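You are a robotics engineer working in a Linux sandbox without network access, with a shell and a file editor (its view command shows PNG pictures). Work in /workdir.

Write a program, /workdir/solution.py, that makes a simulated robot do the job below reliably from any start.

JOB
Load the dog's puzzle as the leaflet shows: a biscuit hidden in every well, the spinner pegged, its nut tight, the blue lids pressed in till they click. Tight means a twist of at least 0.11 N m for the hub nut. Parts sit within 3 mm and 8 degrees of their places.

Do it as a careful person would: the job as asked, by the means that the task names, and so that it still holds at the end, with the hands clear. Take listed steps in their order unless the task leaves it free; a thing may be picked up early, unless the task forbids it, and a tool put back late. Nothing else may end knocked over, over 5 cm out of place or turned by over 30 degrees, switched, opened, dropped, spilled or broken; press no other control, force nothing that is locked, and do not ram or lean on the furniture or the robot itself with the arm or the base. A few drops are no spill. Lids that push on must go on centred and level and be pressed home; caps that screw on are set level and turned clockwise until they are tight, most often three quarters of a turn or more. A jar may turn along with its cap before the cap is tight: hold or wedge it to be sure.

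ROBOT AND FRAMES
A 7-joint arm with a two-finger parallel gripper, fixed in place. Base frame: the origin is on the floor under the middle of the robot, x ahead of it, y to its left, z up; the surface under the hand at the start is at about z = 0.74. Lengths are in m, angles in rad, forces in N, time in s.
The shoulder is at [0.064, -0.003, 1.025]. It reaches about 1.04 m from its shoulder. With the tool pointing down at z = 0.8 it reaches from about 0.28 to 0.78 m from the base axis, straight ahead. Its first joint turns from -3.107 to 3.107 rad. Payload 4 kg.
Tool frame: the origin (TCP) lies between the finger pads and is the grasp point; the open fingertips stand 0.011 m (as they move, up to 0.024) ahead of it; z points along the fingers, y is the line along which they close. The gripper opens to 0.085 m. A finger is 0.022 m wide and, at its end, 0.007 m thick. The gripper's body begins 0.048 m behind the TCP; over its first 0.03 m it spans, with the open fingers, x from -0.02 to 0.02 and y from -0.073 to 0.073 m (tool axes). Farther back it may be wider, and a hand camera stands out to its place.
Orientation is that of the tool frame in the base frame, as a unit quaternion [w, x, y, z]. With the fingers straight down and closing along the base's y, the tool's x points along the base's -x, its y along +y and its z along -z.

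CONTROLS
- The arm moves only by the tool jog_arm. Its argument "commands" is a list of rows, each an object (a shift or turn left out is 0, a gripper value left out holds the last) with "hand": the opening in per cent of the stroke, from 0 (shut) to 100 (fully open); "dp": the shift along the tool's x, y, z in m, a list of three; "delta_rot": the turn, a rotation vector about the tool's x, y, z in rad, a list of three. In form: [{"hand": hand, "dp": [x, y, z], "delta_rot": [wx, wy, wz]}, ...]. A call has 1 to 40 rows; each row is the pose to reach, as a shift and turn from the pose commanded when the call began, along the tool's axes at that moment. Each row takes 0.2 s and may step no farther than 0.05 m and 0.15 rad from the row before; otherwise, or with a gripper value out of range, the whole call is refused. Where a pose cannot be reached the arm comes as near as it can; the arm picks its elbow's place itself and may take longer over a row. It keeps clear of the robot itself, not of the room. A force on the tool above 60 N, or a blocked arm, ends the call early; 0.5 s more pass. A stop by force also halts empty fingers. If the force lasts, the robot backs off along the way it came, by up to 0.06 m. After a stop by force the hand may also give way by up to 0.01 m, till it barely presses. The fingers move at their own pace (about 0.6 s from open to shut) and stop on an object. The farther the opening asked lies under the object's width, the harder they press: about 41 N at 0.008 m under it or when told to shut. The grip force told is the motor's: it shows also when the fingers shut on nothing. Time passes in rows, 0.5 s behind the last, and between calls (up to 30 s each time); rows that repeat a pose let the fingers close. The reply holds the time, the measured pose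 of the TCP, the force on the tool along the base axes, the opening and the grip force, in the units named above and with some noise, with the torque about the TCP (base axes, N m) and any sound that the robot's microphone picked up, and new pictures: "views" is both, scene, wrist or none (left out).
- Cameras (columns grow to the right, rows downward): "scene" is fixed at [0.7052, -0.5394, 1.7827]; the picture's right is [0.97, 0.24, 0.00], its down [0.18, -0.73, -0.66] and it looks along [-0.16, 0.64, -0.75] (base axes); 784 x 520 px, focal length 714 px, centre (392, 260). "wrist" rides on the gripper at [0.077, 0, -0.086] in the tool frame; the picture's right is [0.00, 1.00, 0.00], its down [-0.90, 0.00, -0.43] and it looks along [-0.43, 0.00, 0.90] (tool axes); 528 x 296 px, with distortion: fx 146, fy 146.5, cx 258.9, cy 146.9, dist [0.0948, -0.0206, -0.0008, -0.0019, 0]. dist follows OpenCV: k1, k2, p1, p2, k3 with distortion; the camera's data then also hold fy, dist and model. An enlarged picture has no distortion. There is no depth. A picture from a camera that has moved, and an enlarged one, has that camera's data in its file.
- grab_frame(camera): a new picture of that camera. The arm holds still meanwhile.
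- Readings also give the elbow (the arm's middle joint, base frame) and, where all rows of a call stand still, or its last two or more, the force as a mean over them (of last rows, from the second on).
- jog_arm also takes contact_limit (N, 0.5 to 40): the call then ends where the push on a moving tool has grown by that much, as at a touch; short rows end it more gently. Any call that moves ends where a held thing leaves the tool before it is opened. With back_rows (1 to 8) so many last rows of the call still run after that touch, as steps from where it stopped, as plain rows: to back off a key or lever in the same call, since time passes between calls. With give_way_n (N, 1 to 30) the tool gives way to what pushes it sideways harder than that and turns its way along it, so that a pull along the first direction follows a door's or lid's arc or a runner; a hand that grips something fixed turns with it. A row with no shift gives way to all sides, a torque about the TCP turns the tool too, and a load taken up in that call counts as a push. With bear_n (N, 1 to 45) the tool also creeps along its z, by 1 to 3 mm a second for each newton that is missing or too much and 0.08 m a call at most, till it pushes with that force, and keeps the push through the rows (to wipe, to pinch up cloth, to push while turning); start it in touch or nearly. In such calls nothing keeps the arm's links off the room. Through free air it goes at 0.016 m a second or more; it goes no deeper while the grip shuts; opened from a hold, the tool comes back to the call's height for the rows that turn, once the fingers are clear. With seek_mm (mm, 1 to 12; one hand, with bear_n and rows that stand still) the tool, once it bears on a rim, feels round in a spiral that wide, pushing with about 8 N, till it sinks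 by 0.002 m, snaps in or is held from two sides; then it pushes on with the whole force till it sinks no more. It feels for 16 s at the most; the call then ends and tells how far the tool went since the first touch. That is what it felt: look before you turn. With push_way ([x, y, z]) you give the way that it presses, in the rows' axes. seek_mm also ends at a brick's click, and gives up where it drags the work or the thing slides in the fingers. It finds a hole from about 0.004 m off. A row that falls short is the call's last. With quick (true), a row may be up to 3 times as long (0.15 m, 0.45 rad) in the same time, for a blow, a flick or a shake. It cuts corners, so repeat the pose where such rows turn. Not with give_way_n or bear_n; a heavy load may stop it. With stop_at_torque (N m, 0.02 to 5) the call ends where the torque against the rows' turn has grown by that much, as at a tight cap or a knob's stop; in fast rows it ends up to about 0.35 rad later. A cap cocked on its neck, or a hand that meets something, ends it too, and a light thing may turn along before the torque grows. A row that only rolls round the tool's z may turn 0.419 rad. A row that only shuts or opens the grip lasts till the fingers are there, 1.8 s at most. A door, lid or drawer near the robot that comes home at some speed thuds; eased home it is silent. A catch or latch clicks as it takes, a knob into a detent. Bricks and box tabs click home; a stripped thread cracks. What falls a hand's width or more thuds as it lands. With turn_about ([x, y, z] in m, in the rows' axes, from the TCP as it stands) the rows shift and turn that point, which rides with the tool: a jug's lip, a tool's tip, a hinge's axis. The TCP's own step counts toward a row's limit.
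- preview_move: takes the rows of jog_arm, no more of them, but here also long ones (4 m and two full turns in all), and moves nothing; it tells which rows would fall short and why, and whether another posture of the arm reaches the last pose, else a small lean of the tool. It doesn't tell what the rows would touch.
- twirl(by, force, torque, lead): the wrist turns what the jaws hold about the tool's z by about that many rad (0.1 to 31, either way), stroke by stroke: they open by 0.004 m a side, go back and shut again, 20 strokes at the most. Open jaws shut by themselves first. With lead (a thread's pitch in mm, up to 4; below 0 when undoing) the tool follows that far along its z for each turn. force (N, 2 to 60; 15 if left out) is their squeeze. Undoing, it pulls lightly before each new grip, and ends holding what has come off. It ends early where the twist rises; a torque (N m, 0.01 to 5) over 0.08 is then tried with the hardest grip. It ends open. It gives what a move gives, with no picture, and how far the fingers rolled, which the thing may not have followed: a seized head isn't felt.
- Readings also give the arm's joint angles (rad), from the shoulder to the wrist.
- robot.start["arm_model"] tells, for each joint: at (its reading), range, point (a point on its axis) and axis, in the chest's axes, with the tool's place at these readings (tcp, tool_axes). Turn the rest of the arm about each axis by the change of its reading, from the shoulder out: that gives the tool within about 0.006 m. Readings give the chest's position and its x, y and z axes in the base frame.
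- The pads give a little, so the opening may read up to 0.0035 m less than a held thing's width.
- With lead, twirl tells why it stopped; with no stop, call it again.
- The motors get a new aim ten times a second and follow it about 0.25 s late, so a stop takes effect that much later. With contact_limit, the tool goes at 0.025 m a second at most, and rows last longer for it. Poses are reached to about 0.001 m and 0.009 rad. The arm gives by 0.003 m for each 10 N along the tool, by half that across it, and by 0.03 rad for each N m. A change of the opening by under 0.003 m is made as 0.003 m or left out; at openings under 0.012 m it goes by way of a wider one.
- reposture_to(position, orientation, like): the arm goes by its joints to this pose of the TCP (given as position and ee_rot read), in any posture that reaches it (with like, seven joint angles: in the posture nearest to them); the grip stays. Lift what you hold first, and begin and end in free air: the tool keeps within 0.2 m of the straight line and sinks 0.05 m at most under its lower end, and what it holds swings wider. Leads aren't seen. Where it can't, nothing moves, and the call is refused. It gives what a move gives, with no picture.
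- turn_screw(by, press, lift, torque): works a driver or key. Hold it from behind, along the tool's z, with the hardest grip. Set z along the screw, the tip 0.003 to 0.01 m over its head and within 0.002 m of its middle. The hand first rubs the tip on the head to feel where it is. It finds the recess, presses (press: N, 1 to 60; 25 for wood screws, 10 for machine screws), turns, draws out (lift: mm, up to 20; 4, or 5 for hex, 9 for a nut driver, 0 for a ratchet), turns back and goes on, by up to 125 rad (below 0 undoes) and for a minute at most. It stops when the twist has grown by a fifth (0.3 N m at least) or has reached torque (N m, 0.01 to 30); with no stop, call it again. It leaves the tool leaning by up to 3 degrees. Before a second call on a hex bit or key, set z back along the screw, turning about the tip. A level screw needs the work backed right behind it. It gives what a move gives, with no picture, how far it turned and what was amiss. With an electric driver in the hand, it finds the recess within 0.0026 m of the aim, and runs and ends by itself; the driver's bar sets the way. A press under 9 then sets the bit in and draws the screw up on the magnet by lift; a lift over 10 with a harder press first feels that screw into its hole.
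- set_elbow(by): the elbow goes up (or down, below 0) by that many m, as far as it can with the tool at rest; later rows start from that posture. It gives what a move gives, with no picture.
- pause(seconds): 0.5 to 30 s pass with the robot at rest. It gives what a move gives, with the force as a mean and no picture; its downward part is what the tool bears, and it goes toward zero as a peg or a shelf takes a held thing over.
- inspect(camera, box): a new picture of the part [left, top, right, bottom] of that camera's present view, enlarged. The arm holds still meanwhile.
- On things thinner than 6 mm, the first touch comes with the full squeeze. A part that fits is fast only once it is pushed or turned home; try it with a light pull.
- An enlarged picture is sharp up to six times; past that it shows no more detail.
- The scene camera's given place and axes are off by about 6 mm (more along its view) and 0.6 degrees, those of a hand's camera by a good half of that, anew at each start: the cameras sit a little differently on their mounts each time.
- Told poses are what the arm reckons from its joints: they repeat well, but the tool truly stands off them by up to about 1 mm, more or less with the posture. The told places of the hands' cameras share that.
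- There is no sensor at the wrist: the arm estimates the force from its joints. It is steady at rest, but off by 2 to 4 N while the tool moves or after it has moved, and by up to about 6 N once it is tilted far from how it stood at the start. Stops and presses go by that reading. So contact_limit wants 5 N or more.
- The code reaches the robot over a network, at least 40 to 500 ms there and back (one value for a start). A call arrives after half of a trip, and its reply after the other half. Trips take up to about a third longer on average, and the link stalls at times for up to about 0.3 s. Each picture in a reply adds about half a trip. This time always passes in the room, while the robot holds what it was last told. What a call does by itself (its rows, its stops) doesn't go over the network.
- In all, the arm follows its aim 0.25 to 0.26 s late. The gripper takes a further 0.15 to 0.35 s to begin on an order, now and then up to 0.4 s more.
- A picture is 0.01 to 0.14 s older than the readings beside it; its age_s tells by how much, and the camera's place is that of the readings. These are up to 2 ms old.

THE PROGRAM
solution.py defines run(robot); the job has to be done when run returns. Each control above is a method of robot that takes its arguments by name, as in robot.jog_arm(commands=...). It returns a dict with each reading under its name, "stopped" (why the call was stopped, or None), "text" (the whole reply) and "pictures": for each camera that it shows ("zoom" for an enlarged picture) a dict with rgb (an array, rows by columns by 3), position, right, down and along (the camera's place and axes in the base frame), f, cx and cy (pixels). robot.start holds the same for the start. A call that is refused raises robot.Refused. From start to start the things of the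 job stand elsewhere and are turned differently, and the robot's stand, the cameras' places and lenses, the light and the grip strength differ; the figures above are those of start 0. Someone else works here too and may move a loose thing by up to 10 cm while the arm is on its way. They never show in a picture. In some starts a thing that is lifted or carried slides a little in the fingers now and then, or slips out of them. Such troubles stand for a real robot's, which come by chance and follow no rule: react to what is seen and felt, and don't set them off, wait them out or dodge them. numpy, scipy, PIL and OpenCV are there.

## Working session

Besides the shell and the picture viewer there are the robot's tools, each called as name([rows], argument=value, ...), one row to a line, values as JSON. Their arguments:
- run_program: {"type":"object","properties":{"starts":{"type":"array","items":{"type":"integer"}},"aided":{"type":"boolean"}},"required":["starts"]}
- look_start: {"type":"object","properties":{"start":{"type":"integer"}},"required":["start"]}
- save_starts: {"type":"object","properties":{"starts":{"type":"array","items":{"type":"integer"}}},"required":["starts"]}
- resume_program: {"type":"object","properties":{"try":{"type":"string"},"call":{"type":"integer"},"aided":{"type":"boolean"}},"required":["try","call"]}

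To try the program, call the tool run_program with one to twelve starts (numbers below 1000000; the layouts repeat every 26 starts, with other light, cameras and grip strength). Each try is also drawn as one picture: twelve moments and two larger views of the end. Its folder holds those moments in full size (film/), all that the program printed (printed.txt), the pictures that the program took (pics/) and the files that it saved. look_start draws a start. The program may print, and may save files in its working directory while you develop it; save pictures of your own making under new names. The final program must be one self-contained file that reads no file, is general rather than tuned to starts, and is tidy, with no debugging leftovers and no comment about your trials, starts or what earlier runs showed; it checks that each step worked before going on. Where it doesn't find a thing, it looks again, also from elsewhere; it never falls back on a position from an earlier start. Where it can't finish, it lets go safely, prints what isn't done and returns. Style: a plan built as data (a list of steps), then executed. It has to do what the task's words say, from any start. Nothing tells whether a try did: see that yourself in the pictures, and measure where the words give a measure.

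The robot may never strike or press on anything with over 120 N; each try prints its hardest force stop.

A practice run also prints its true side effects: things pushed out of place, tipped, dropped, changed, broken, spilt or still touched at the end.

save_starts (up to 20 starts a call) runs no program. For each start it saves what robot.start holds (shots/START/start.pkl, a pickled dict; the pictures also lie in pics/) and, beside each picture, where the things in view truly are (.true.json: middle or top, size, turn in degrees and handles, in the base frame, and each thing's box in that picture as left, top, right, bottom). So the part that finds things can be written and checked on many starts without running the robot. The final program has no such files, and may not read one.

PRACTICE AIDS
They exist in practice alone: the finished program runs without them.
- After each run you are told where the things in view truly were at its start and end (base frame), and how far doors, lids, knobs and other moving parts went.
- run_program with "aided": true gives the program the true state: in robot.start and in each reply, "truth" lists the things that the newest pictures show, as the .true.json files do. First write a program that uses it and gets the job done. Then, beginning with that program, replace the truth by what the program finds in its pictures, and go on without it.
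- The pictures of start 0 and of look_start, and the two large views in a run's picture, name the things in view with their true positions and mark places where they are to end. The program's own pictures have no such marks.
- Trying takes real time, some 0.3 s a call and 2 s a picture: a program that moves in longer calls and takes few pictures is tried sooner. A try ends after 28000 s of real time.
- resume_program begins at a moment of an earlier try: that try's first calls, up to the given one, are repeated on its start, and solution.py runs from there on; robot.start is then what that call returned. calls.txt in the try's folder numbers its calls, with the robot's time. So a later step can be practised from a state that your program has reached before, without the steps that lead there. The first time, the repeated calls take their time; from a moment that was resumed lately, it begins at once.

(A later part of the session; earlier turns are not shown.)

```bash
cd /workdir && sed -n 1,300p src/50_job*
```

```text
# ------------------------------------------------------------------------------------------------------------ job

# The hand's turn, its height over the board and its lean.
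CALIBRATION = ((2.6, 0.16, 0), (1.4, 0.11, 0), (0, 0.13, 0), (0, 0.12, 0.35), (-1.4, 0.11, 0), (-2.6, 0.16, 0))
# The camera's places (along the table, across it), its height, the hand's turns to choose from, and its lean.
SURVEYS = ((((-0.17, -0.24), (0, -0.16), (0.17, -0.24)), 0.43, (0,), 0.45),
           (((0.26, -0.06), (0, -0.12), (-0.26, -0.06)), 0.36, (-2.4, 2.4, np.pi), 0.25),
           (((-0.27, -0.14), (0, -0.25), (0.27, -0.14)), 0.36, (0,), 0.45))
# Where a part may come to lie on the board: the place along it, the level, and how far round there.
BOARD_LEVELS = ((0, 0, 0.16), (0.065, -0.008, 0.07), (-0.072, 0.01, 0.056))
TOUCH = 7               # N; the least push that the arm tells from its own noise
DIP = 1.3               # mm; a part that gets this much lower than on the rim has gone in
GIVE = 0.3 * MM         # how far the arm gives for each newton
NUT_TORQUE = 0.18       # N m; well over the 0.11 that counts as tight


@dataclass(frozen=True, eq=False)
class Seat:
    """Where a part belongs, in the board's frame and in mm."""
    kind: Kind
    spot: tuple
    level: float            # of its underside when it is home
    entry: float            # of its underside where it meets the rim
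    let_go: float           # of its underside, at the most, when it is in
    play: float = 0.5       # how far it may be off sideways and still go in
    run_in: float = 0.0     # where along the board it is put in, to be slid home from there

    def pose(self, level=None):
        return pose(np.array([*self.spot, self.level if level is None else level]) * MM)


class Job:
    """The things that the steps of the plan do."""

    def __init__(self, robot):
        self.arm = Arm(robot)
        self.room = None
        self.held = None            # the part in the fingers, in the tool's frame
        self.grip_gap = 0.0         # the opening at which the fingers last closed; 0 once they have let go
        self.ruled_out = []         # parts that a close look did not confirm
        self.missing = []           # parts that have moved or fallen from there and are still to be looked for
        self.strays = set()         # the kinds of which a part has been lost, and may lie anyhow or in a seat
        self.clicks_before = {}     # for each lid's seat, how many clicks had been heard when its turn came
        self.surveys = 0

    # Moving

    def balls(self):
        return np.vstack([hand_balls(self.arm.gap), held_balls(self.held)])

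    def travel(self, goal, gap=None):
        arm = self.arm
        if gap is not None and abs(gap - arm.gap) > 3 * MM:
            arm.open_to(gap)
        if not np.allclose(goal, arm.aim, atol=1 * MM):
            for joints in find_way(self.room, arm.aim, goal, self.balls()):
                if not arm.swing(tool_at(joints), joints):
                    raise Trouble(f'the arm stopped on its way: {arm.stopped}')
            arm.rest()
        self.check_hold()

    def rise(self):
        """Straight up to the height for travel."""
        arm = self.arm
        wanting = self.room.table + TRAVEL - lowest_of(arm.aim, self.balls())
        if wanting > 5 * MM:
            arm.move(shifted(arm.aim, UP * wanting), 8 * MM)

    def lower(self, target, start):
        """Straight down onto target: briskly to start above it, then by touch. Returns whether nothing was met."""
        arm = self.arm
        if not arm.move(shifted(target, start * UP), 4 * MM, contact_limit=2 * TOUCH):
            return False
        return arm.move(shifted(target, (arm.aim - arm.tool)[:3, 3] * (1, 1, 0)), 1 * MM, contact_limit=TOUCH)

    def go_over(self, point, yaws=YAWS[::3], aside=0.0):
        """Takes the hand's camera over a point for a close look."""
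        self.travel(vantage(self.room, np.r_[point[:2], self.room.table], 0.23, yaws, 0.15, aside))

    # Finding the board and the obstacles

    def covers(self):
        """The parts that may hide something of the board."""
        parts = [part for part in self.room.parts_in_board() if part.kind is not BISCUIT]
        parts += [self.held.moved(self.arm.tool)] if self.held else []
        return [solid for part in parts for solid in part.solids()]

    def look_at_board(self, board):
        return self.arm.look(apply(board, block((-0.155, 0.155), (-0.09, 0.09), [0])))

    def fit_board(self, guess):
        matcher = board_matcher(self.look_at_board(guess), self.covers())
        board, shares = fit_pose([matcher], guess, (0.005, 0.005, 1e-5, 1e-5, 1e-5, 0.05), np.array([4, 2, 1, 1]) * MM)
        return board if shares[0] > 0.6 else None

    def follow_board(self):
        """Measures where the board is now, from here or else from above. Returns whether all is as expected."""
        room, before = self.room, self.room.board
        board = self.fit_board(before)
        if board is not None:
            room.board = board
            return apart(board, before) < 3 * MM
        for roll in (0, 1.5, -1.5):
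            self.travel(vantage(room, before[:3, 3] - 0.05 * room.place[:3, 1], 0.27, [azimuth(before[:3, 3]) + roll], 0.4))
            found, _ = search_board(self.arm.look(), before[2, 3], before[:3, 3], 0.3)
            room.board = level_at(found, before[2, 3])
            board = self.fit_board(room.board)
            room.board = before if board is None else board
            if board is not None:
                return False
        raise Trouble('the board is not to be seen')

    def find_board(self):
        """Finds the board in the scene camera's picture and takes the hand to its near side."""
        arm = self.arm
        picture = arm.robot.grab_frame(camera='scene')['pictures']['scene']
        board, share = search_board(View(picture, Mount(told_camera(picture))), 0.773, (0.3, 0), 0.85)
        if share < 0.3:
            raise Trouble('the board is not to be seen')
        self.room = Room(level_at(board, 0.773))
        home = self.room.home
        raised = shifted(arm.aim, UP * max(0, home[2] - arm.aim[2, 3]))
        arm.jog(line(arm.aim, raised, 0.03) + line(raised, shifted(raised, home - raised[:3, 3]), 0.04), 0)
        arm.swing(tool_pose(home, azimuth(home) + np.clip(arm.joints[6], -2.5, 2.5)))

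    def calibrate(self):
        """Fits the camera's place on the hand and the board's pose to pictures of the board from all round."""
        room, views = self.room, []
        middle = room.board[:3, 3]
        place = SHOULDER + heading(azimuth(middle)) * min(radius_of(middle) - 0.07, 0.62)
        side = np.copysign(1, self.arm.joints[6])
        for roll, height, lean in CALIBRATION:
            self.travel(tool_pose([*place[:2], middle[2] + height], azimuth(middle) + side * roll, lean))
            views.append(self.look_at_board(room.board))
        self.arm.mount.frame = CAMERA_MOUNT
        board, _ = search_board(views[3], middle[2], middle, 0.28)
        board, shares = fit_pose([board_matcher(view) for view in views], board, (0.02, 0.02, 0.003, 0.003, 0.003, 0.1),
                                 np.array([10, 7, 5, 3, 2, 1, 1]) * MM, mount_spreads=(0.005,) * 3 + (0.01,) * 3)
        if shares.min() < 0.7:
            raise Trouble('the pictures of the board do not agree')
        room.board = level_at(board, board[2, 3])

    def map_obstacles(self):
        room, views = self.room, []
        for spot in ((0.16, -0.09), (0, -0.05), (-0.16, -0.09)):
            self.travel(vantage(room, apply(room.place, (*spot, 0)), 0.39, [yaw_of(room.place) + np.pi / 2], 0.45), 0)
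            views.append(self.arm.look())
        room.slabs, room.jars = find_slabs(views, room.board), find_jars(views, room.board)

    # Finding the parts

    def doubts(self, part):
        return sum(part.is_at(other) for other in self.ruled_out)

    def note_loose(self, parts):
        room = self.room
        for part in sorted(parts, key=lambda part: -part.share):
            known = any(part.is_at(other) for other in room.loose + room.parts_in_board())
            if not known and (part.share > 0.75 or not self.doubts(part)):
                room.loose.append(part)

    def survey(self, kinds=KINDS):
        """Looks the table over, each time from other places, and notes the loose parts."""
        arm, room = self.arm, self.room
        spots, height, turns, lean = SURVEYS[self.surveys % len(SURVEYS)]
        yaws = yaw_of(room.place) + np.pi / 2 + np.array(turns)
        tiles = []
        for spot in spots:
            self.travel(vantage(room, apply(room.place, (*spot, -BOARD_THICKNESS)), height, yaws, lean), 0)
            for u, v in ((-1, -1), (-1, 1), (1, -1), (1, 1)):
                rays = [(-0.04 * u, -0.04 * v - 0.35, 1), (1.08 * u, 0.6 * v - 0.35, 1)]
                tiles.append(arm.look(apply(arm.tool @ CAMERA_MOUNT, rays)))
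        grid = Grid(room.place[:3, 3], 0.56, 2 * MM)
        for kind in kinds:
            self.note_loose(find_parts(kind, tiles, grid, room.table, room.big_solids() + self.covers(), self.surveys > 0))
        self.surveys += 1

    def search_near(self, lost):
        """Looks from two sides for a part near where it was lost, on the table or on the board."""
        room, kind, point, views = self.room, lost.kind, np.r_[lost.middle()[:2], self.room.table], []
        for side in (1, -1):
            yaws = azimuth(point) + side * np.array([0.8, 1.4, 2.0])
            self.travel(vantage(room, point, 0.3, yaws, 0.15, 0.08), 0)
            views.append(self.arm.look(point + block((-0.16, 0.16), (-0.16, 0.16), [0])))
        self.follow_board()
        grid = Grid(point, 0.22, 2 * MM)
        parts = find_parts(kind, views, grid, room.table, room.big_solids(), True)
        for x, level, half in BOARD_LEVELS:
            middle = apply(room.board, (x, 0, level))
            found = find_parts(kind, views, Grid(middle, half + kind.radius + 0.01, 2 * MM), middle[2], [], True)
            parts += [part for part in found if room.on_board(part) and norm((part.middle() - middle)[:2]) < half]
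        self.note_loose(parts)

    def choose(self, kind, seat):
        """The loose part of this kind that is surest and easiest to bring to the seat, but first one on the board."""
        room = self.room
        while self.missing:
            self.search_near(self.missing.pop())
        if not any(part.kind is kind and self.doubts(part) < 2 for part in room.loose):
            self.survey([kind])
        parts = [part for part in room.loose if part.kind is kind]
        if not parts:
            raise Trouble(f'no {kind.name} is to be seen')
        return min(parts, key=lambda part: min(best_grip(room, part, seat)[0], 30) + 30 * max(0, 0.65 - part.share)
                   + 20 * self.doubts(part) - 30 * room.on_board(part))

    def lose(self, part, why):
        """Gives up a part as gone from where it was; it will be looked for near there."""
        self.missing.append(part)
        self.strays.add(part.kind)
        raise Trouble(f'the {part.kind.name} {why}')

    def rule_out(self, part, why):
        """Strikes a loose part off the list, and has it looked for anew if it had been seen well."""
        self.room.loose.remove(part)
        self.ruled_out.append(part)
        if part.share > 0.55:
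            self.lose(part, why)
        raise Trouble(f'what looked like a {part.kind.name} is none')

    def adopt(self, part, found, views):
        """Puts a close measurement in the place of what was known of a loose part, if it shows that part."""
        newest = refit(found, views[-1:], 1 * MM, 0.1 * MM, 0.002)
        if found.share < 0.6 or newest.share < 0.5 or not has_colour(found, views[-1:]):
            self.rule_out(part, 'is not where it was seen')
        part.pose, part.share = found.pose, found.share

    def examine(self, part, seat):
        """Measures a loose part from above the way it is likely to be gripped; from a second side too if in doubt."""
        arm, room, kind = self.arm, self.room, part.kind
        grip = best_grip(room, part, seat)[1]
        if grip is None:
            self.go_over(part.middle())
        else:
            self.travel(shifted(grip, room.rise(part.pose)), kind.width + 2 * PLAY)
        xy, level = part.middle()[:2], room.level_under(part)
        views = [arm.look(part.surroundings(0.02))]
        found = fit_resting(kind, views, xy, level)
        if found.share > 0.4 and (found.share < 0.7 or not found.upright() or kind in self.strays):
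            self.go_over(found.middle(), hand_yaw(arm.aim) + np.array([-2, -1.5, -1, 1, 1.5, 2]), 0.07)
            views.append(arm.look(found.surroundings(0.02)))
            found = fit_resting(kind, views, found.middle()[:2], level)
        self.adopt(part, found, views)
        return views

    def settle(self, part, views):
        """Fits a loose part closely, with a preference for the level of what it stands on."""
        if not part.upright():
            return refit(part, views, 2 * MM, 1 * MM, 0.1)
        guess = part.moved(pose(UP * (self.room.level_under(part) - part.bottom())))
        return refit(guess, views, 2 * MM, 0.3 * MM, 0.002)

    # Gripping and carrying

    def close_on(self, part, grip):
        """Goes down round a part and grips it. Returns whether that has worked."""
        arm, kind = self.arm, part.kind
        if not self.lower(grip, 6 * MM):
            if arm.tool[2, 3] > grip[2, 3] + 5 * MM:
                return False
            arm.move(shifted(arm.aim, 1.5 * MM * UP))
        arm.open_to(kind.width - (5 if kind is BISCUIT else 8) * MM)
        self.grip_gap = arm.gap
        return abs(arm.gap - kind.width + 0.5 * MM) < 3 * MM

    def pick(self, part, seat):
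        arm, room, kind = self.arm, self.room, part.kind
        views = self.examine(part, seat)
        grip = best_grip(room, part, seat)[1]
        if grip is None:
            self.rule_out(part, 'can not be gripped where it lies')
        self.travel(shifted(grip, room.rise(part.pose)), kind.width + 2 * PLAY)
        top = np.vstack(part.solids())[:, 2].max()
        near = shifted(grip, UP * (top + 8 * MM - lowest_of(grip, self.balls())))
        if not arm.move(near, 5 * MM, contact_limit=2 * TOUCH):
            raise Trouble(f'something is in the way over the {kind.name}')
        before = part.middle()
        views.append(arm.look(part.surroundings(0.02)))
        self.adopt(part, self.settle(part, views), views)
        if not self.close_on(part, shifted(grip, part.middle() - before)):
            self.rule_out(part, 'did not get between the fingers')
        view = arm.look(part.surroundings())
        found = self.settle(part, [view])
        self.held = (found if found.share > 0.7 else part).moved(inv(view.carrier))
        room.loose.remove(part)
        flat = part.upright() and abs(part.bottom() - room.table) < 2 * MM
        if not room.on_board(part):
            room.free.append((np.r_[part.middle()[:2], part.bottom()], 0 if flat else 5))
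        self.rise()
        self.check_hold()

    def check_hold(self):
        if self.held and self.arm.gap < self.grip_gap - 2.5 * MM:
            part, self.held = self.held.moved(self.arm.tool), None
            self.lose(part, 'has slipped out of the fingers')

    def measure_held(self):
        """Measures the part in the fingers anew. Returns whether it sits there much as it did."""
        arm, held = self.arm, self.held
        view = arm.look(held.moved(arm.tool).surroundings())
```

```bash
cd /workdir && sed -n 300,600p src/50_job*; cat src/60_run*
```

```text
        view = arm.look(held.moved(arm.tool).surroundings())
        still, slid = fit_held(held, view, 0.3 * MM, 0.003), find_slide(held, view)
        slide = inv(held.pose) @ slid.pose
        if slid.share > max(0.55, still.share + 0.06) and (norm(slide[:3, 3]) > 1.5 * MM or tilt_of(slide) > 0.04):
            self.held = slid
        elif still.share > 0.7:
            self.held = still
        return self.held is not slid

    def set_down(self):
        """Stands the held part on the table, to be gripped anew."""
        room = self.room
        self.measure_held()
        tool = best_rest(room, self.held)
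        if tool is None:
            raise Trouble(f'there is no room to put the {self.held.kind.name} down')
        self.travel(shifted(tool, UP * TRAVEL))
        self.lower(shifted(tool, -1 * MM * UP), 7 * MM)
        self.check_hold()
        part = self.held.moved(self.arm.tool)
        room.loose.append(resting(part.kind, part.middle(), part.bottom()) if tilt_of(part.pose) < 0.5 else part)
        self.let_go()

    def ease(self):
        """Takes the push off."""
        arm = self.arm
        if arm.force[2] > TOUCH:
            arm.move(shifted(arm.aim, UP * GIVE * (arm.force[2] - 3)), 3 * MM)

    def release(self):
        arm, self.held = self.arm, None
        if self.grip_gap:
            self.ease()
            arm.open_to(max(arm.gap, self.grip_gap + PLAY))
            arm.aim, self.grip_gap = arm.tool, 0.0

    def let_go(self):
        self.release()
        self.rise()

    # Setting in

    def held_place(self):
        """Where the middle of the held part's underside is in the board's frame, in mm."""
        return (inv(self.room.board) @ self.arm.tool @ self.held.pose)[:3, 3] / MM

    def hover_over(self, seat):
        """Carries the held part over its seat, till board and part are as expected. Returns the pose that seats it."""
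        room = self.room
        for _ in range(4):
            goal = room.board @ seat.pose(seat.let_go)
            cost, tool = best_seating(room, self.held, goal)
            if cost == np.inf:
                raise Trouble(f'the {seat.kind.name} can not be set in as it is held')
            self.travel(shifted(tool, room.rise(goal)))
            seated = inv(room.board) @ tool @ self.held.pose
            if self.measure_held() and self.follow_board():
                return room.board @ shifted(seated, np.array([seat.run_in, 0, -seat.let_go]) * MM) @ inv(self.held.pose)
        raise Trouble(f'the {seat.kind.name} or the board keeps moving')

    def peck(self, seat, aside):
        """Brings the held part down on its seat's rim, steering by the readings. Returns the level that it gets to."""
        arm = self.arm
        for height in (2.6, 1.9, 1.3, 0.8):
            miss = self.room.board[:3, :3] @ (np.r_[seat.spot + aside, seat.entry + height] - self.held_place()) * MM
            arm.jog([shifted(arm.aim, miss if height > 2 else (*miss[:2], -0.6 * MM))])
        arm.jog(line(arm.aim, shifted(arm.aim, -4.5 * MM * UP), 1 * MM))
        self.check_hold()
        return self.held_place()[2]

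    def feel_in(self, seat):
        """Pecks round the seat, farther and farther out, till the part dips clearly under the rim."""
        rim, levels = seat.entry - 1.2, {}
        for fresh in range(18):
            k = next((k for k, level in levels.items() if level < rim - DIP), fresh)
            levels[k] = self.peck(seat, seat.play * np.sqrt(k) * heading(2.4 * k)[:2] + (seat.run_in, 0))
            if levels[k] < rim - DIP:
                return True
            rim = max(rim, levels[k])
            self.arm.jog([shifted(self.arm.aim, 6 * MM * UP)])
        return False

    def push_down(self, seat):
        """Bears lightly on the held part till it is down, with a wiggle wherever it sticks."""
        arm, level, sticks = self.arm, self.held_place()[2], 0
        while level > seat.let_go and sticks < 4:
            wiggle = [shifted(arm.aim, 1 * MM * heading(a)) for a in np.arange(9) * np.pi / 4] if sticks else []
            arm.bear(10, wiggle + [arm.aim] * 3)
            self.check_hold()
            level, before = self.held_place()[2], level
            sticks = sticks + 1 if level > before - 1 else 0

    def set_in(self, seat):
        """Lowers the held part into its seat. Returns whether it is in."""
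        arm = self.arm
        tool = self.hover_over(seat)
        if seat.kind is BISCUIT:
            self.lower(shifted(tool, UP * (seat.let_go - 2) * MM), 6 * MM)
        elif arm.move(shifted(tool, UP * (seat.entry + 4) * MM), 3 * MM, contact_limit=2 * TOUCH) and self.feel_in(seat):
            self.push_down(seat)
        else:
            self.check_hold()
            return False
        self.check_hold()
        return self.held_place()[2] <= seat.let_go

    def slide_home(self, seat):
        """Slides the held part along the track to its place, steering by the readings."""
        self.ease()
        for _ in range(4):
            wanting = seat.spot[0] - self.held_place()[0]
            if abs(wanting) > 0.8:
                self.arm.move(shifted(self.arm.aim, self.room.board[:3, 0] * np.clip(wanting, -4, 4) * MM), 2 * MM)

    def bring(self, seat):
        """Fetches a part and sets it into the seat; it is gripped anew on the way where that has to be."""
        room = self.room
        for _ in range(4):
            goal = room.board @ seat.pose(seat.let_go)
            if self.held is None:
                self.pick(self.choose(seat.kind, goal), goal)
            if best_seating(room, self.held, goal)[0] < np.inf:
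                break
            self.set_down()
        else:
            raise Trouble(f'no grip brings the {seat.kind.name} to its seat')
        for _ in range(2):
            if self.set_in(seat):
                room.seated[seat] = Part(seat.kind, seat.pose())
                return
            self.rise()
        raise Trouble(f'the {seat.kind.name} does not go in')

    # Checking

    def see_seated(self, seat, overhead=False):
        """The part in this seat as it looks from here, or else from above, in the board's frame."""
        room, kind = self.room, seat.kind
        if overhead or kind is SPINNER:
            self.go_over((room.board @ seat.pose())[:3, 3])
            if not self.follow_board():
                self.go_over((room.board @ seat.pose())[:3, 3])
        home = Part(kind, room.board @ seat.pose())
        views = [self.arm.look(home.surroundings(0.02))]
        floor = room.board[2, 3] + (9.5 if kind is PEG else -0.5) * MM
        matcher = top_matcher if kind is BISCUIT else partial(part_matcher, floor=floor)
        levels = (seat.level, seat.let_go - 1) if kind in (NUT, LID) else (seat.level,)
        found = clearest(refit(turned, views, slack * MM, 2 * MM, 0.02, matcher) for level in levels for slack in (1.5, 4)
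                         for turned in turns_of(Part(kind, room.board @ seat.pose(level)), views))
        part = found.moved(inv(room.board))
        if (found.share > 0.55 and apart(part.pose, seat.pose()) < 2.8 * MM and part.upright()
                and seat.level - 3.5 < part.pose[2, 3] / MM < max(levels) + 3.5
                and has_colour(found, views, min(floor, apply(found.pose, kind.height * UP)[2]))):
            room.seated[seat] = part
            room.loose = [other for other in room.loose if not other.is_at(found)]
            return part
        room.seated.pop(seat, None)
        return None if overhead or kind is SPINNER else self.see_seated(seat, True)

    def confirm(self, seat):
        if self.see_seated(seat) is None:
            self.lose(Part(seat.kind, self.room.board @ seat.pose(0)), 'is not in its seat')

    def found_in(self, seat):
        """Whether a part sits in the seat already: one that was put there, or one that has fallen in."""
        likely = seat in self.room.seated or seat.kind in self.strays
        return likely and self.held is None and self.see_seated(seat, True) is not None

    # The steps

    def place(self, seat):
        if not self.found_in(seat):
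            self.bring(seat)
            if seat.run_in:
                self.slide_home(seat)
            self.let_go()
            self.confirm(seat)

    def regrip(self, seat, grip=None):
        """Grips a part that sits in its seat."""
        room = self.room
        part = room.seated[seat].moved(room.board)
        grip = best_grip(room, part, leans=LEANS[abs(LEANS) < part.kind.most_lean])[1] if grip is None else grip
        if grip is None:
            raise Trouble(f'the {part.kind.name} is out of reach')
        self.travel(shifted(grip, room.rise(part.pose)), part.kind.width + 2 * PLAY)
        before = room.board
        if not self.follow_board():
            raise Trouble('the board has moved')
        if not self.close_on(part, room.board @ inv(before) @ grip):
            raise Trouble(f'the {part.kind.name} did not get between the fingers')

    def line_up(self, seat):
        """Turns the spinner on its stud till its small hole lies over the board's."""
        arm, room = self.arm, self.room
        for _ in range(5):
            self.confirm(seat)
            turn = -yaw_of(room.seated[seat].pose)
            if abs(turn) < 0.025:
                return
            hub = room.board @ seat.pose()
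            turns = [hub @ spin(share * turn) @ inv(hub) for share in np.linspace(0, 1, int(abs(turn) / 0.1) + 3)]
            grips = [grip_at(Part(SPINNER, hub), yaw, lean) for yaw in YAWS for lean in (0, 0.15)]
            costs = sum(room.costs([by @ grip for grip in grips], SPINNER.width + PLAY, room.rise(hub), Part(SPINNER, hub))
                        for by in turns)
            if costs.min() == np.inf:
                raise Trouble('the spinner is out of reach')
            self.regrip(seat, grips[costs.argmin()])
            hub = room.board @ seat.pose()
            arm.jog([hub @ spin(share * turn) @ inv(hub) @ arm.aim for share in np.r_[np.linspace(0, 1, len(turns)), 1, 1]])
            self.let_go()
        raise Trouble('the spinner does not line up')

    def hold_in(self, seat):
        """Sets a part into its seat and keeps hold of it, or grips the one that sits there. Returns its level."""
        if self.found_in(seat):
            self.regrip(seat)
            return self.room.seated[seat].pose[2, 3] / MM
        self.bring(seat)
        self.held = None
        return seat.let_go

    def catch_thread(self, seat):
        """Turns the nut in the fingers while it bears on the stud, so that it stays on when they open."""
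        arm, stud = self.arm, self.room.board @ seat.pose()
        arm.bear(8, [arm.aim] * 5)
        rolls = np.linspace(0, np.clip(arm.joints[6] - JOINT_LOWS[6], 0, 2), 16)
        arm.bear(8, [stud @ spin(-roll) @ inv(stud) @ arm.aim for roll in np.r_[rolls, rolls[-1], rolls[-1]]])

    def screw_on(self, seat):
        arm, room = self.arm, self.room
        if self.hold_in(seat) > seat.level + 4:
            self.catch_thread(seat)
        self.release()
        spot = (room.board @ seat.pose(seat.level + 8))[:3, 3] + UP * fingertip(NUT.width)
        for _ in range(6):
            arm.move(tool_pose(spot, hand_yaw(arm.aim)), 2 * MM)
            arm.twirl(by=12, force=20, torque=NUT_TORQUE, lead=1.0)
            if 'stopped' in arm.text:
                break
        tight = 'torque asked for' in arm.text
        self.rise()
        self.confirm(seat)
        if not tight or room.seated[seat].pose[2, 3] / MM > seat.level + 4:
            raise Trouble('the nut is not down tight')

    def press_in(self, seat):
        arm = self.arm
        before = self.clicks_before.setdefault(seat, arm.clicks)
        if arm.clicks == before:
            self.hold_in(seat)
        for force in (15, 25, 35, 45, 45):
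            if arm.clicks == before:
                arm.bear(force)
        if arm.clicks == before:
            arm.move(shifted(arm.aim, -UP * GIVE * (53 - arm.force[2])), 1 * MM)
        self.let_go()
        if arm.clicks == before:
            self.confirm(seat)
            raise Trouble('the lid does not click')
        self.room.seated[seat] = Part(LID, seat.pose())

    def recover(self):
        """After a mishap: frees the hand and takes it up."""
        if self.held:
            self.check_hold()
            self.rise()
            self.set_down()
        elif self.room:
            self.let_go()

    def stand_back(self):
        home = self.room.home
        self.travel(tool_pose(home, azimuth(home) + np.clip(self.arm.joints[6], -2.5, 2.5)))

    def give_up(self):
        """Lays down what is still in the fingers, right where the hand is, and draws back."""
        if self.held:
            self.lower(shifted(self.arm.aim, UP * (self.room.table - self.held.moved(self.arm.tool).bottom())), 6 * MM)
            self.let_go()
        if self.room:
            self.stand_back()


# ----------------------------------------------------------------------------------------------------------- plan

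ATTEMPTS = 12


@dataclass(frozen=True)
class Step:
    what: str
    action: object
    arguments: tuple = ()
    rests_on: object = None     # an earlier step that is made sure of before this one is tried again


def make_plan():
    """The leaflet's steps, in its order."""
    def biscuits(wells, level, where):
        return [Step(f'put a biscuit into {where} well {number}', Job.place, (Seat(BISCUIT, well, level, 0, 1),))
                for number, well in enumerate(wells, 1)]

    spinner = Seat(SPINNER, STUD, 0, 25.5, 2, play=0.28)
    peg = Seat(PEG, PEG_HOLE, -16.3, 9.5, -14.5)
    nut = Seat(NUT, STUD, 25.5, 35, 33.8)
    sliders = [Seat(SLIDER, well, -8, 0, -6, run_in=run_in) for well, run_in in zip(TRACK_WELLS, (4, -4))]
    lids = [Seat(LID, well, -8, 0, -2.5) for well in LID_WELLS]
    spinner_on = Step('put the spinner on its stud', Job.place, (spinner,))
    lined_up = Step('line the spinner up', Job.line_up, (spinner,), spinner_on)
    return [
        Step('find the board', Job.find_board),
        Step('measure the board', Job.calibrate),
        Step('find the wall, the leaflet and the jars', Job.map_obstacles),
        Step('look the table over', Job.survey),
        *biscuits(SPINNER_WELLS, -16, 'spinner'),
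        spinner_on,
        lined_up,
        Step('peg the spinner', Job.place, (peg,), lined_up),
        Step('screw the nut on tight', Job.screw_on, (nut,)),
        *biscuits(TRACK_WELLS, -24, 'track'),
        *[Step(f'cover track well {number} with a slider', Job.place, (seat,)) for number, seat in enumerate(sliders, 1)],
        *biscuits(LID_WELLS, -24, 'lid'),
        *[Step(f'press blue lid {number} in', Job.press_in, (seat,)) for number, seat in enumerate(lids, 1)],
        *[Step(f'see that a {seat.kind.name} is still in its place', Job.place, (seat,)) for seat in (peg, *sliders)],
        Step('take the hand away', Job.stand_back),
    ]


def carry_out(job, step, refused):
    """Tries a step till it has worked; returns whether it has."""
    for _ in range(ATTEMPTS):
        try:
            step.action(job, *step.arguments)
            return True
        except (Trouble, refused) as trouble:
            print(f'{step.what}: {trouble}')
        with suppress(Trouble, refused):
            job.recover()
        if step.rests_on and not carry_out(job, step.rests_on, refused):
            break
    return False


def run(robot):
    job, plan = Job(robot), make_plan()
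    while plan and carry_out(job, plan[0], robot.Refused):
        plan.pop(0)
    if plan:
        with suppress(Trouble, robot.Refused):
            job.give_up()
    print('Not done: ' + '; '.join(step.what for step in plan) if plan else 'The puzzle is loaded.')
```

```bash
cd /workdir && cat dev/trace.py dev/lib.py dev/ed.py dev/build.py dev/tr.sh; ls dev runs
```

```text
import pickle as _pk, time as _t, sys as _sys, traceback as _tb
np.set_printoptions(precision=3,suppress=True,linewidth=200)
_LOG=[]; _J=[None]; _D=[0]; _T=[0.0]; _OUT=[]
def _p(*a): _OUT.append('  '*_D[0]+' '.join(str(x) for x in a))
def _mm(f): return f'{(f[:3,3]*1000).round(1)} {np.degrees(turn_of(f)).round(1)}'
def _show(x):
    if isinstance(x,Part): return f'<{x.kind.name} {_mm(x.pose)} {x.share:.2f}>'
    if isinstance(x,Seat): return f'{x.kind.name}@{x.spot}'
    if isinstance(x,Kind): return x.name
    if isinstance(x,np.ndarray) and x.shape==(4,4): return _mm(x)
    if isinstance(x,list): return f'[{len(x)}]'
    if callable(x): return ''
    if isinstance(x,float): return f'{x:.4f}'
    return str(x)
def _wrap(name,quiet_in=False):
    f=getattr(Job,name)
    def g(self,*a,**k):
        _J[0]=self; old=list(self.room.loose) if self.room else []
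        if not quiet_in: _p(f'{name}',*[_show(x) for x in a],f't={_T[0]:.0f} call={_N[0]}')
        _D[0]+=1; n0=_N[0]
        try: r=f(self,*a,**k)
        finally: _D[0]-=1
        if name=='adopt': _p('adopt',_show(a[1]),_true(a[1]))
        elif name=='fit_board': _p('fit_board',None if r is None else _mm(inv(a[0])@r))
        elif name in('survey','search_near'):
            for q in self.room.loose:
                if q not in old: _p('   ',_show(q))
        elif name=='map_obstacles':
            _p('    slabs',[(_mm(s.foot),round(s.half_length,2),round(np.degrees(s.slope))) for s in self.room.slabs],'jars',np.array(self.room.jars))
        elif name=='calibrate': _p('board',_mm(self.room.board),'mount',_mm(inv(CAMERA_MOUNT)@self.arm.mount.frame))
        elif name=='pick' and self.held: _p('held',_mm(self.held.pose@pose(turn=(np.pi,0,0))),'gap',self.arm.gap,'lean',round(np.pi-tilt_of(self.arm.tool),2))
        elif name=='peck': _p('peck',a[1].round(2),_rel(),'F',self.arm.force)
        elif name=='measure_held': _p('measure_held ->',r,_mm(self.held.pose@pose(turn=(np.pi,0,0))),round(self.held.share,2),_true(self.held.moved(self.arm.tool)))
        elif name=='see_seated': _p('see_seated ->',_show(r),_true(r.moved(self.room.board)) if r else '')
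        elif name=='lower': _p('lower',r,'off',_mm(inv(a[0])@self.arm.tool),'part',_rel())
        elif r is not None and name!='hover_over': _p(name,'->',_show(r))
        return r
    setattr(Job,name,g)
def _rel():
    j=_J[0]
    return _mm(inv(j.room.board)@j.arm.tool@j.held.pose) if j and j.held else ''
_TR=[None]
_NM={'dog biscuit':'biscuit','spinner lid':'spinner','lock peg':'peg','square slider':'slider','hub nut':'nut','pop lid':'blue lid'}
def _true(part):
    if not _TR[0]: return ''
    ts=_TR[0]['things'] if isinstance(_TR[0],dict) else _TR[0]
    c=[t for t in ts if _NM.get(t['name'])==part.kind.name and 'centre' in t]
    if not c: return 'true: none'
    t=min(c,key=lambda t:norm(np.array(t['centre'])-part.middle()))
    return f"true-est {((np.array(t['centre'])-part.middle())*1000).round(1)} tilt {t.get('tilt')}"
_QUIET=('peck','push_down','adopt','fit_board','lower','measure_held','see_seated','choose','feel_in','found_in')
_SKIP=('doubts','ease','release','rule_out','hold_in','travel','rise','covers','look_at_board','check_hold','held_place','follow_board','bring','confirm','let_go','hover_over','balls','go_over','note_loose','lose','examine','settle','close_on','found_in','push_down')
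for _n in [n for n,v in vars(Job).items() if callable(v) and not n.startswith('_') and n not in _SKIP]: _wrap(_n,_n in _QUIET)
_N=[0]
class _Spy:
    def __init__(s,r): s.r=r; s.start=r.start; s.Refused=r.Refused
    def __getattr__(s,name):
        f=getattr(s.r,name)
        def g(**k):
            _N[0]+=1
            try: r=f(**k)
            except s.Refused as e: _p('REFUSED',name,e); raise
            _T[0]=r.get('time_s',_T[0])
            if r.get('truth'): _TR[0]=r['truth']
            extra=[l for l in r['text'].split('\n') if l and not l.startswith(('time_s','position','ee_rot','force','mean force','torque','finger_gap','gripper_force','joint','elbow','chest'))]
            if name not in ('inspect','grab_frame') and (extra or 'bear_n' in k):
                j=_J[0]
                if j: c=j.arm.clicks; j.arm.note(r); j.arm.clicks=c
                _p('!',_N[0],name,{a:b for a,b in k.items() if a not in('commands','position','orientation','like','push_way')},'F',r['force'],'gap',r['finger_gap'],_rel(),'[S]' if r.get('stopped') else '',' | '.join(extra).replace("the force on the tool changed by as much as was asked; the commanded pose now lies on the row's line, as far along as the tool got",'touch')[:400])
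            return r
        return g
_look=Arm.look
def _look2(self,*a,**k):
    v=_look(self,*a,**k); fr=_sys._getframe(1); tag=fr.f_code.co_name
    if tag=='look_at_board': tag=_sys._getframe(2).f_code.co_name
    tag={'survey':'tile','map_obstacles':'wide'}.get(tag,tag)
    j=_J[0]; v.number=len(_LOG)
    _LOG.append(dict(tag=tag,jpg=cv2.imencode('.png',v.rgb)[1],f=v.focal,c=v.centre,carrier=v.carrier,gap=self.gap,board=j.room.board,call=_N[0],
        held=(j.held.kind.name,j.held.pose) if j.held else None,seated=[(p.kind.name,p.pose) for p in j.room.seated.values()],truth=_TR[0],loose=[(p.kind.name,p.pose) for p in j.room.loose]))
    _p(f'#{v.number} {tag}') if tag not in('tile','wide','calibrate','fit_board') else None
    return v
Arm.look=_look2
_fp=fit_pose
def fit_pose(*a,**k):
    r=_fp(*a,**k); c=_sys._getframe(1).f_code.co_name
    if c in('calibrate','fit_board'): _p(f'#{len(_LOG)-1} shares',r[1])
    return r
_fs=find_slide
def find_slide(held,view):
    r=_fs(held,view); _p('slide',_mm(inv(held.pose)@r.pose),round(r.share,2)); return r
_ad=Job.adopt
def _ad2(self,part,found,views):
    try: return _ad(self,part,found,views)
    except Trouble: _p('rejected',_show(found),'colour',has_colour(found,views[-1:]),_true(found)); raise
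Job.adopt=_ad2
_print=print
def print(*a): _p('PRINT',*a)
_run=run
def run(robot):
    t0=_t.time()
    try: _run(_Spy(robot))
    except Exception: _p('CRASH',_tb.format_exc())
    j=_J[0]
    _pk.dump(dict(log=_LOG,mount=j.arm.mount.frame,board=j.room.board if j.room else None),open('log.pkl','wb'))
    open('trace.txt','w').write('\n'.join(_OUT)+f'\nreal {_t.time()-t0:.0f}\n')
    _print('\n'.join(l.strip()[:150] for l in _OUT if 'PRINT' in l or 'CRASH' in l)[-200:])
import pickle,json,time,glob,sys,os
exec(''.join(open(p).read() for p in sorted(glob.glob('/workdir/src/*.py'))))
sys.path.insert(0,'/workdir/dev')
from montage import montage
np.set_printoptions(precision=4,suppress=True,linewidth=220)
SURVEYS={int(p.split('start')[-1]):p for p in sorted(glob.glob('/workdir/runs/009_*')+glob.glob('/workdir/runs/010_*'))}
def unpack(l,mount):
    return View(dict(rgb=cv2.imdecode(l['jpg'],1),f=l['f'],cx=l['c'][0],cy=l['c'][1]),mount,l['carrier'],[apply(l['carrier'],s) for s in hand_solids(l['gap'])])
def survey(i):
    d=pickle.load(open(SURVEYS[i]+'/log.pkl','rb')); m=Mount(d['mount'])
    V={}
    for l in d['log']: V.setdefault(l['tag'],[]).append(unpack(l,m))
    return d['board'],V
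def truth(i): return json.load(open(f'/workdir/shots/{i}/pics/000_scene.true.json'))['things']
def bgr(v): return np.ascontiguousarray(v.rgb[...,::-1])
NAMES={'dog biscuit':BISCUIT,'spinner lid':SPINNER,'lock peg':PEG,'square slider':SLIDER,'hub nut':NUT,'pop lid':LID}
def true_parts(i):
    out=[]
    for line_ in open(SURVEYS[i]+'/printed.txt'): pass
    return [(NAMES[t['name']],t) for t in truth(i) if t['name'] in NAMES]
def load(run):
    d=pickle.load(open(glob.glob(f'/workdir/runs/{run}*')[0]+'/log.pkl','rb')); m=Mount(d['mount'])
    for l in d['log']: l['view']=unpack(l,m)
    return d
def draw(v,frame,solids,rims=None,k=2,im=None):
    im=cv2.resize(bgr(v),None,fx=k,fy=k,interpolation=cv2.INTER_CUBIC) if im is None else im
    px=outline_samples(v,frame,solids)[1] if solids else np.zeros((0,2))
    if rims is not None and len(rims): px=np.vstack([px,rim_samples(v,frame,np.vstack(rims))[1]])
    for u in px.clip(-1e4,1e4): cv2.circle(im,tuple(int(round(x*16)) for x in (u+0.5)*k-0.5),14,(255,0,255),-1,cv2.LINE_AA,4)
    return im
def label(im,t):
    im=im.copy(); cv2.putText(im,str(t),(4,16),0,0.5,(0,0,0),3); cv2.putText(im,str(t),(4,16),0,0.5,(0,255,255),1); return im
KIND={k.name:k for k in KINDS}
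def show(d,idx,cols=3,scale=1.0,marks=True,k=1):
    ims=[]
    for i in idx:
        l=d['log'][i]; v=l['view']; im=cv2.resize(bgr(v),None,fx=k,fy=k,interpolation=cv2.INTER_CUBIC)
        if marks and l.get('held'):
            kk=KIND[l['held'][0]]; im=draw(v,v.carrier@l['held'][1],kk.solids,kk.rims,k,im)
        ims.append(label(im,f"{i} {l['tag']}"))
    montage(ims,cols,'/workdir/tmp/m.png',scale)
def crop(v,part,text='',size=400,k=4,margin=0.008,edges=True,matcher=None):
    kind=part.kind; frame=part.pose
    im=draw(v,frame,kind.solids,kind.rims,k)
    if edges:
        e=(matcher or part_matcher)(v,kind)(frame,1*MM); px=v.project(apply(frame,e.points))-e.misses(frame)[:,None]*e.across
        for u in px: cv2.circle(im,tuple(int(round(x*16)) for x in (u+0.5)*k-0.5),16,(0,255,0),-1,cv2.LINE_AA,4)
    c=(v.project(part.middle())*k); h=int(v.scale(part.middle())*(max(kind.radius,kind.height/2)+margin)*k)
    im=cv2.getRectSubPix(im,(2*h,2*h),(float(c[0]),float(c[1])))
    return label(cv2.resize(im,(size,size),interpolation=cv2.INTER_AREA),text)
def sub(path, old, new, n=1):
    path='/workdir/src/'+{'B':'10_base.py','S':'20_shapes.py','V':'30_vision.py','F':'35_find.py','O':'36_room.py','A':'40_arm.py','P':'45_plan.py','J':'50_job.py','R':'60_run.py'}.get(path,path)
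    s=open(path).read()
    assert s.count(old)>=1, (path, old)
    assert n==0 or s.count(old)==n, (path, old, s.count(old))
    open(path,'w').write(s.replace(old,new))
import sys,glob
def build(parts,extra=()):
    s=''.join(open(p).read() for p in parts)
    for e in extra: s=s.rstrip('\n')+'\n\n\n'+open(e).read()
    open('/workdir/solution.py','w').write(s.rstrip('\n')+'\n')
if __name__=='__main__':
    build(sorted(glob.glob('/workdir/src/*.py')),sys.argv[1:])
#!/bin/bash
# short trace of a run
grep -v -E '^ *#[0-9]+ |adopt|choose|^ *pick |measure_held -> True|lower True|fit_board \[|^ *set_in|^ *slide |feel_in -> True|^    <|bear_n.: 10' /workdir/runs/$1*/trace.txt | cut -c1-${2:-200}
dev:
ba.py
build.py
ed.py
explib.py
fing.py
geo.py
lib.py
montage.py
oldlog.py
parts.pkl
spin.pkl
t_board.py
t_cal.py
t_colour.py
t_const.py
t_cover.py
t_dims.py
t_find.py
t_find2.py
t_flip.py
t_held.py
t_jar.py
t_layout.py
t_map.py
t_model.py
t_parts.py
t_reach.py
t_spot.py
t_spot2.py
t_twirl.py
tr.sh
trace.py
x_first.py
x_survey.py

runs:
002_start1
004_start0
005_start0
006_start0
007_start1
007_start15
007_start18
008_start15
009_start0
009_start19
010_start10
010_start11
010_start21
010_start23
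010_start25
010_start4
010_start5
010_start7
010_start8
011_start15
012_start15
013_start15
014_start15
015_start15
016_start0
016_start10
016_start3
016_start5
017_start5
018_start5
019_start5
020_start26
020_start27
020_start29
020_start31
020_start33
020_start35
020_start38
020_start51
```

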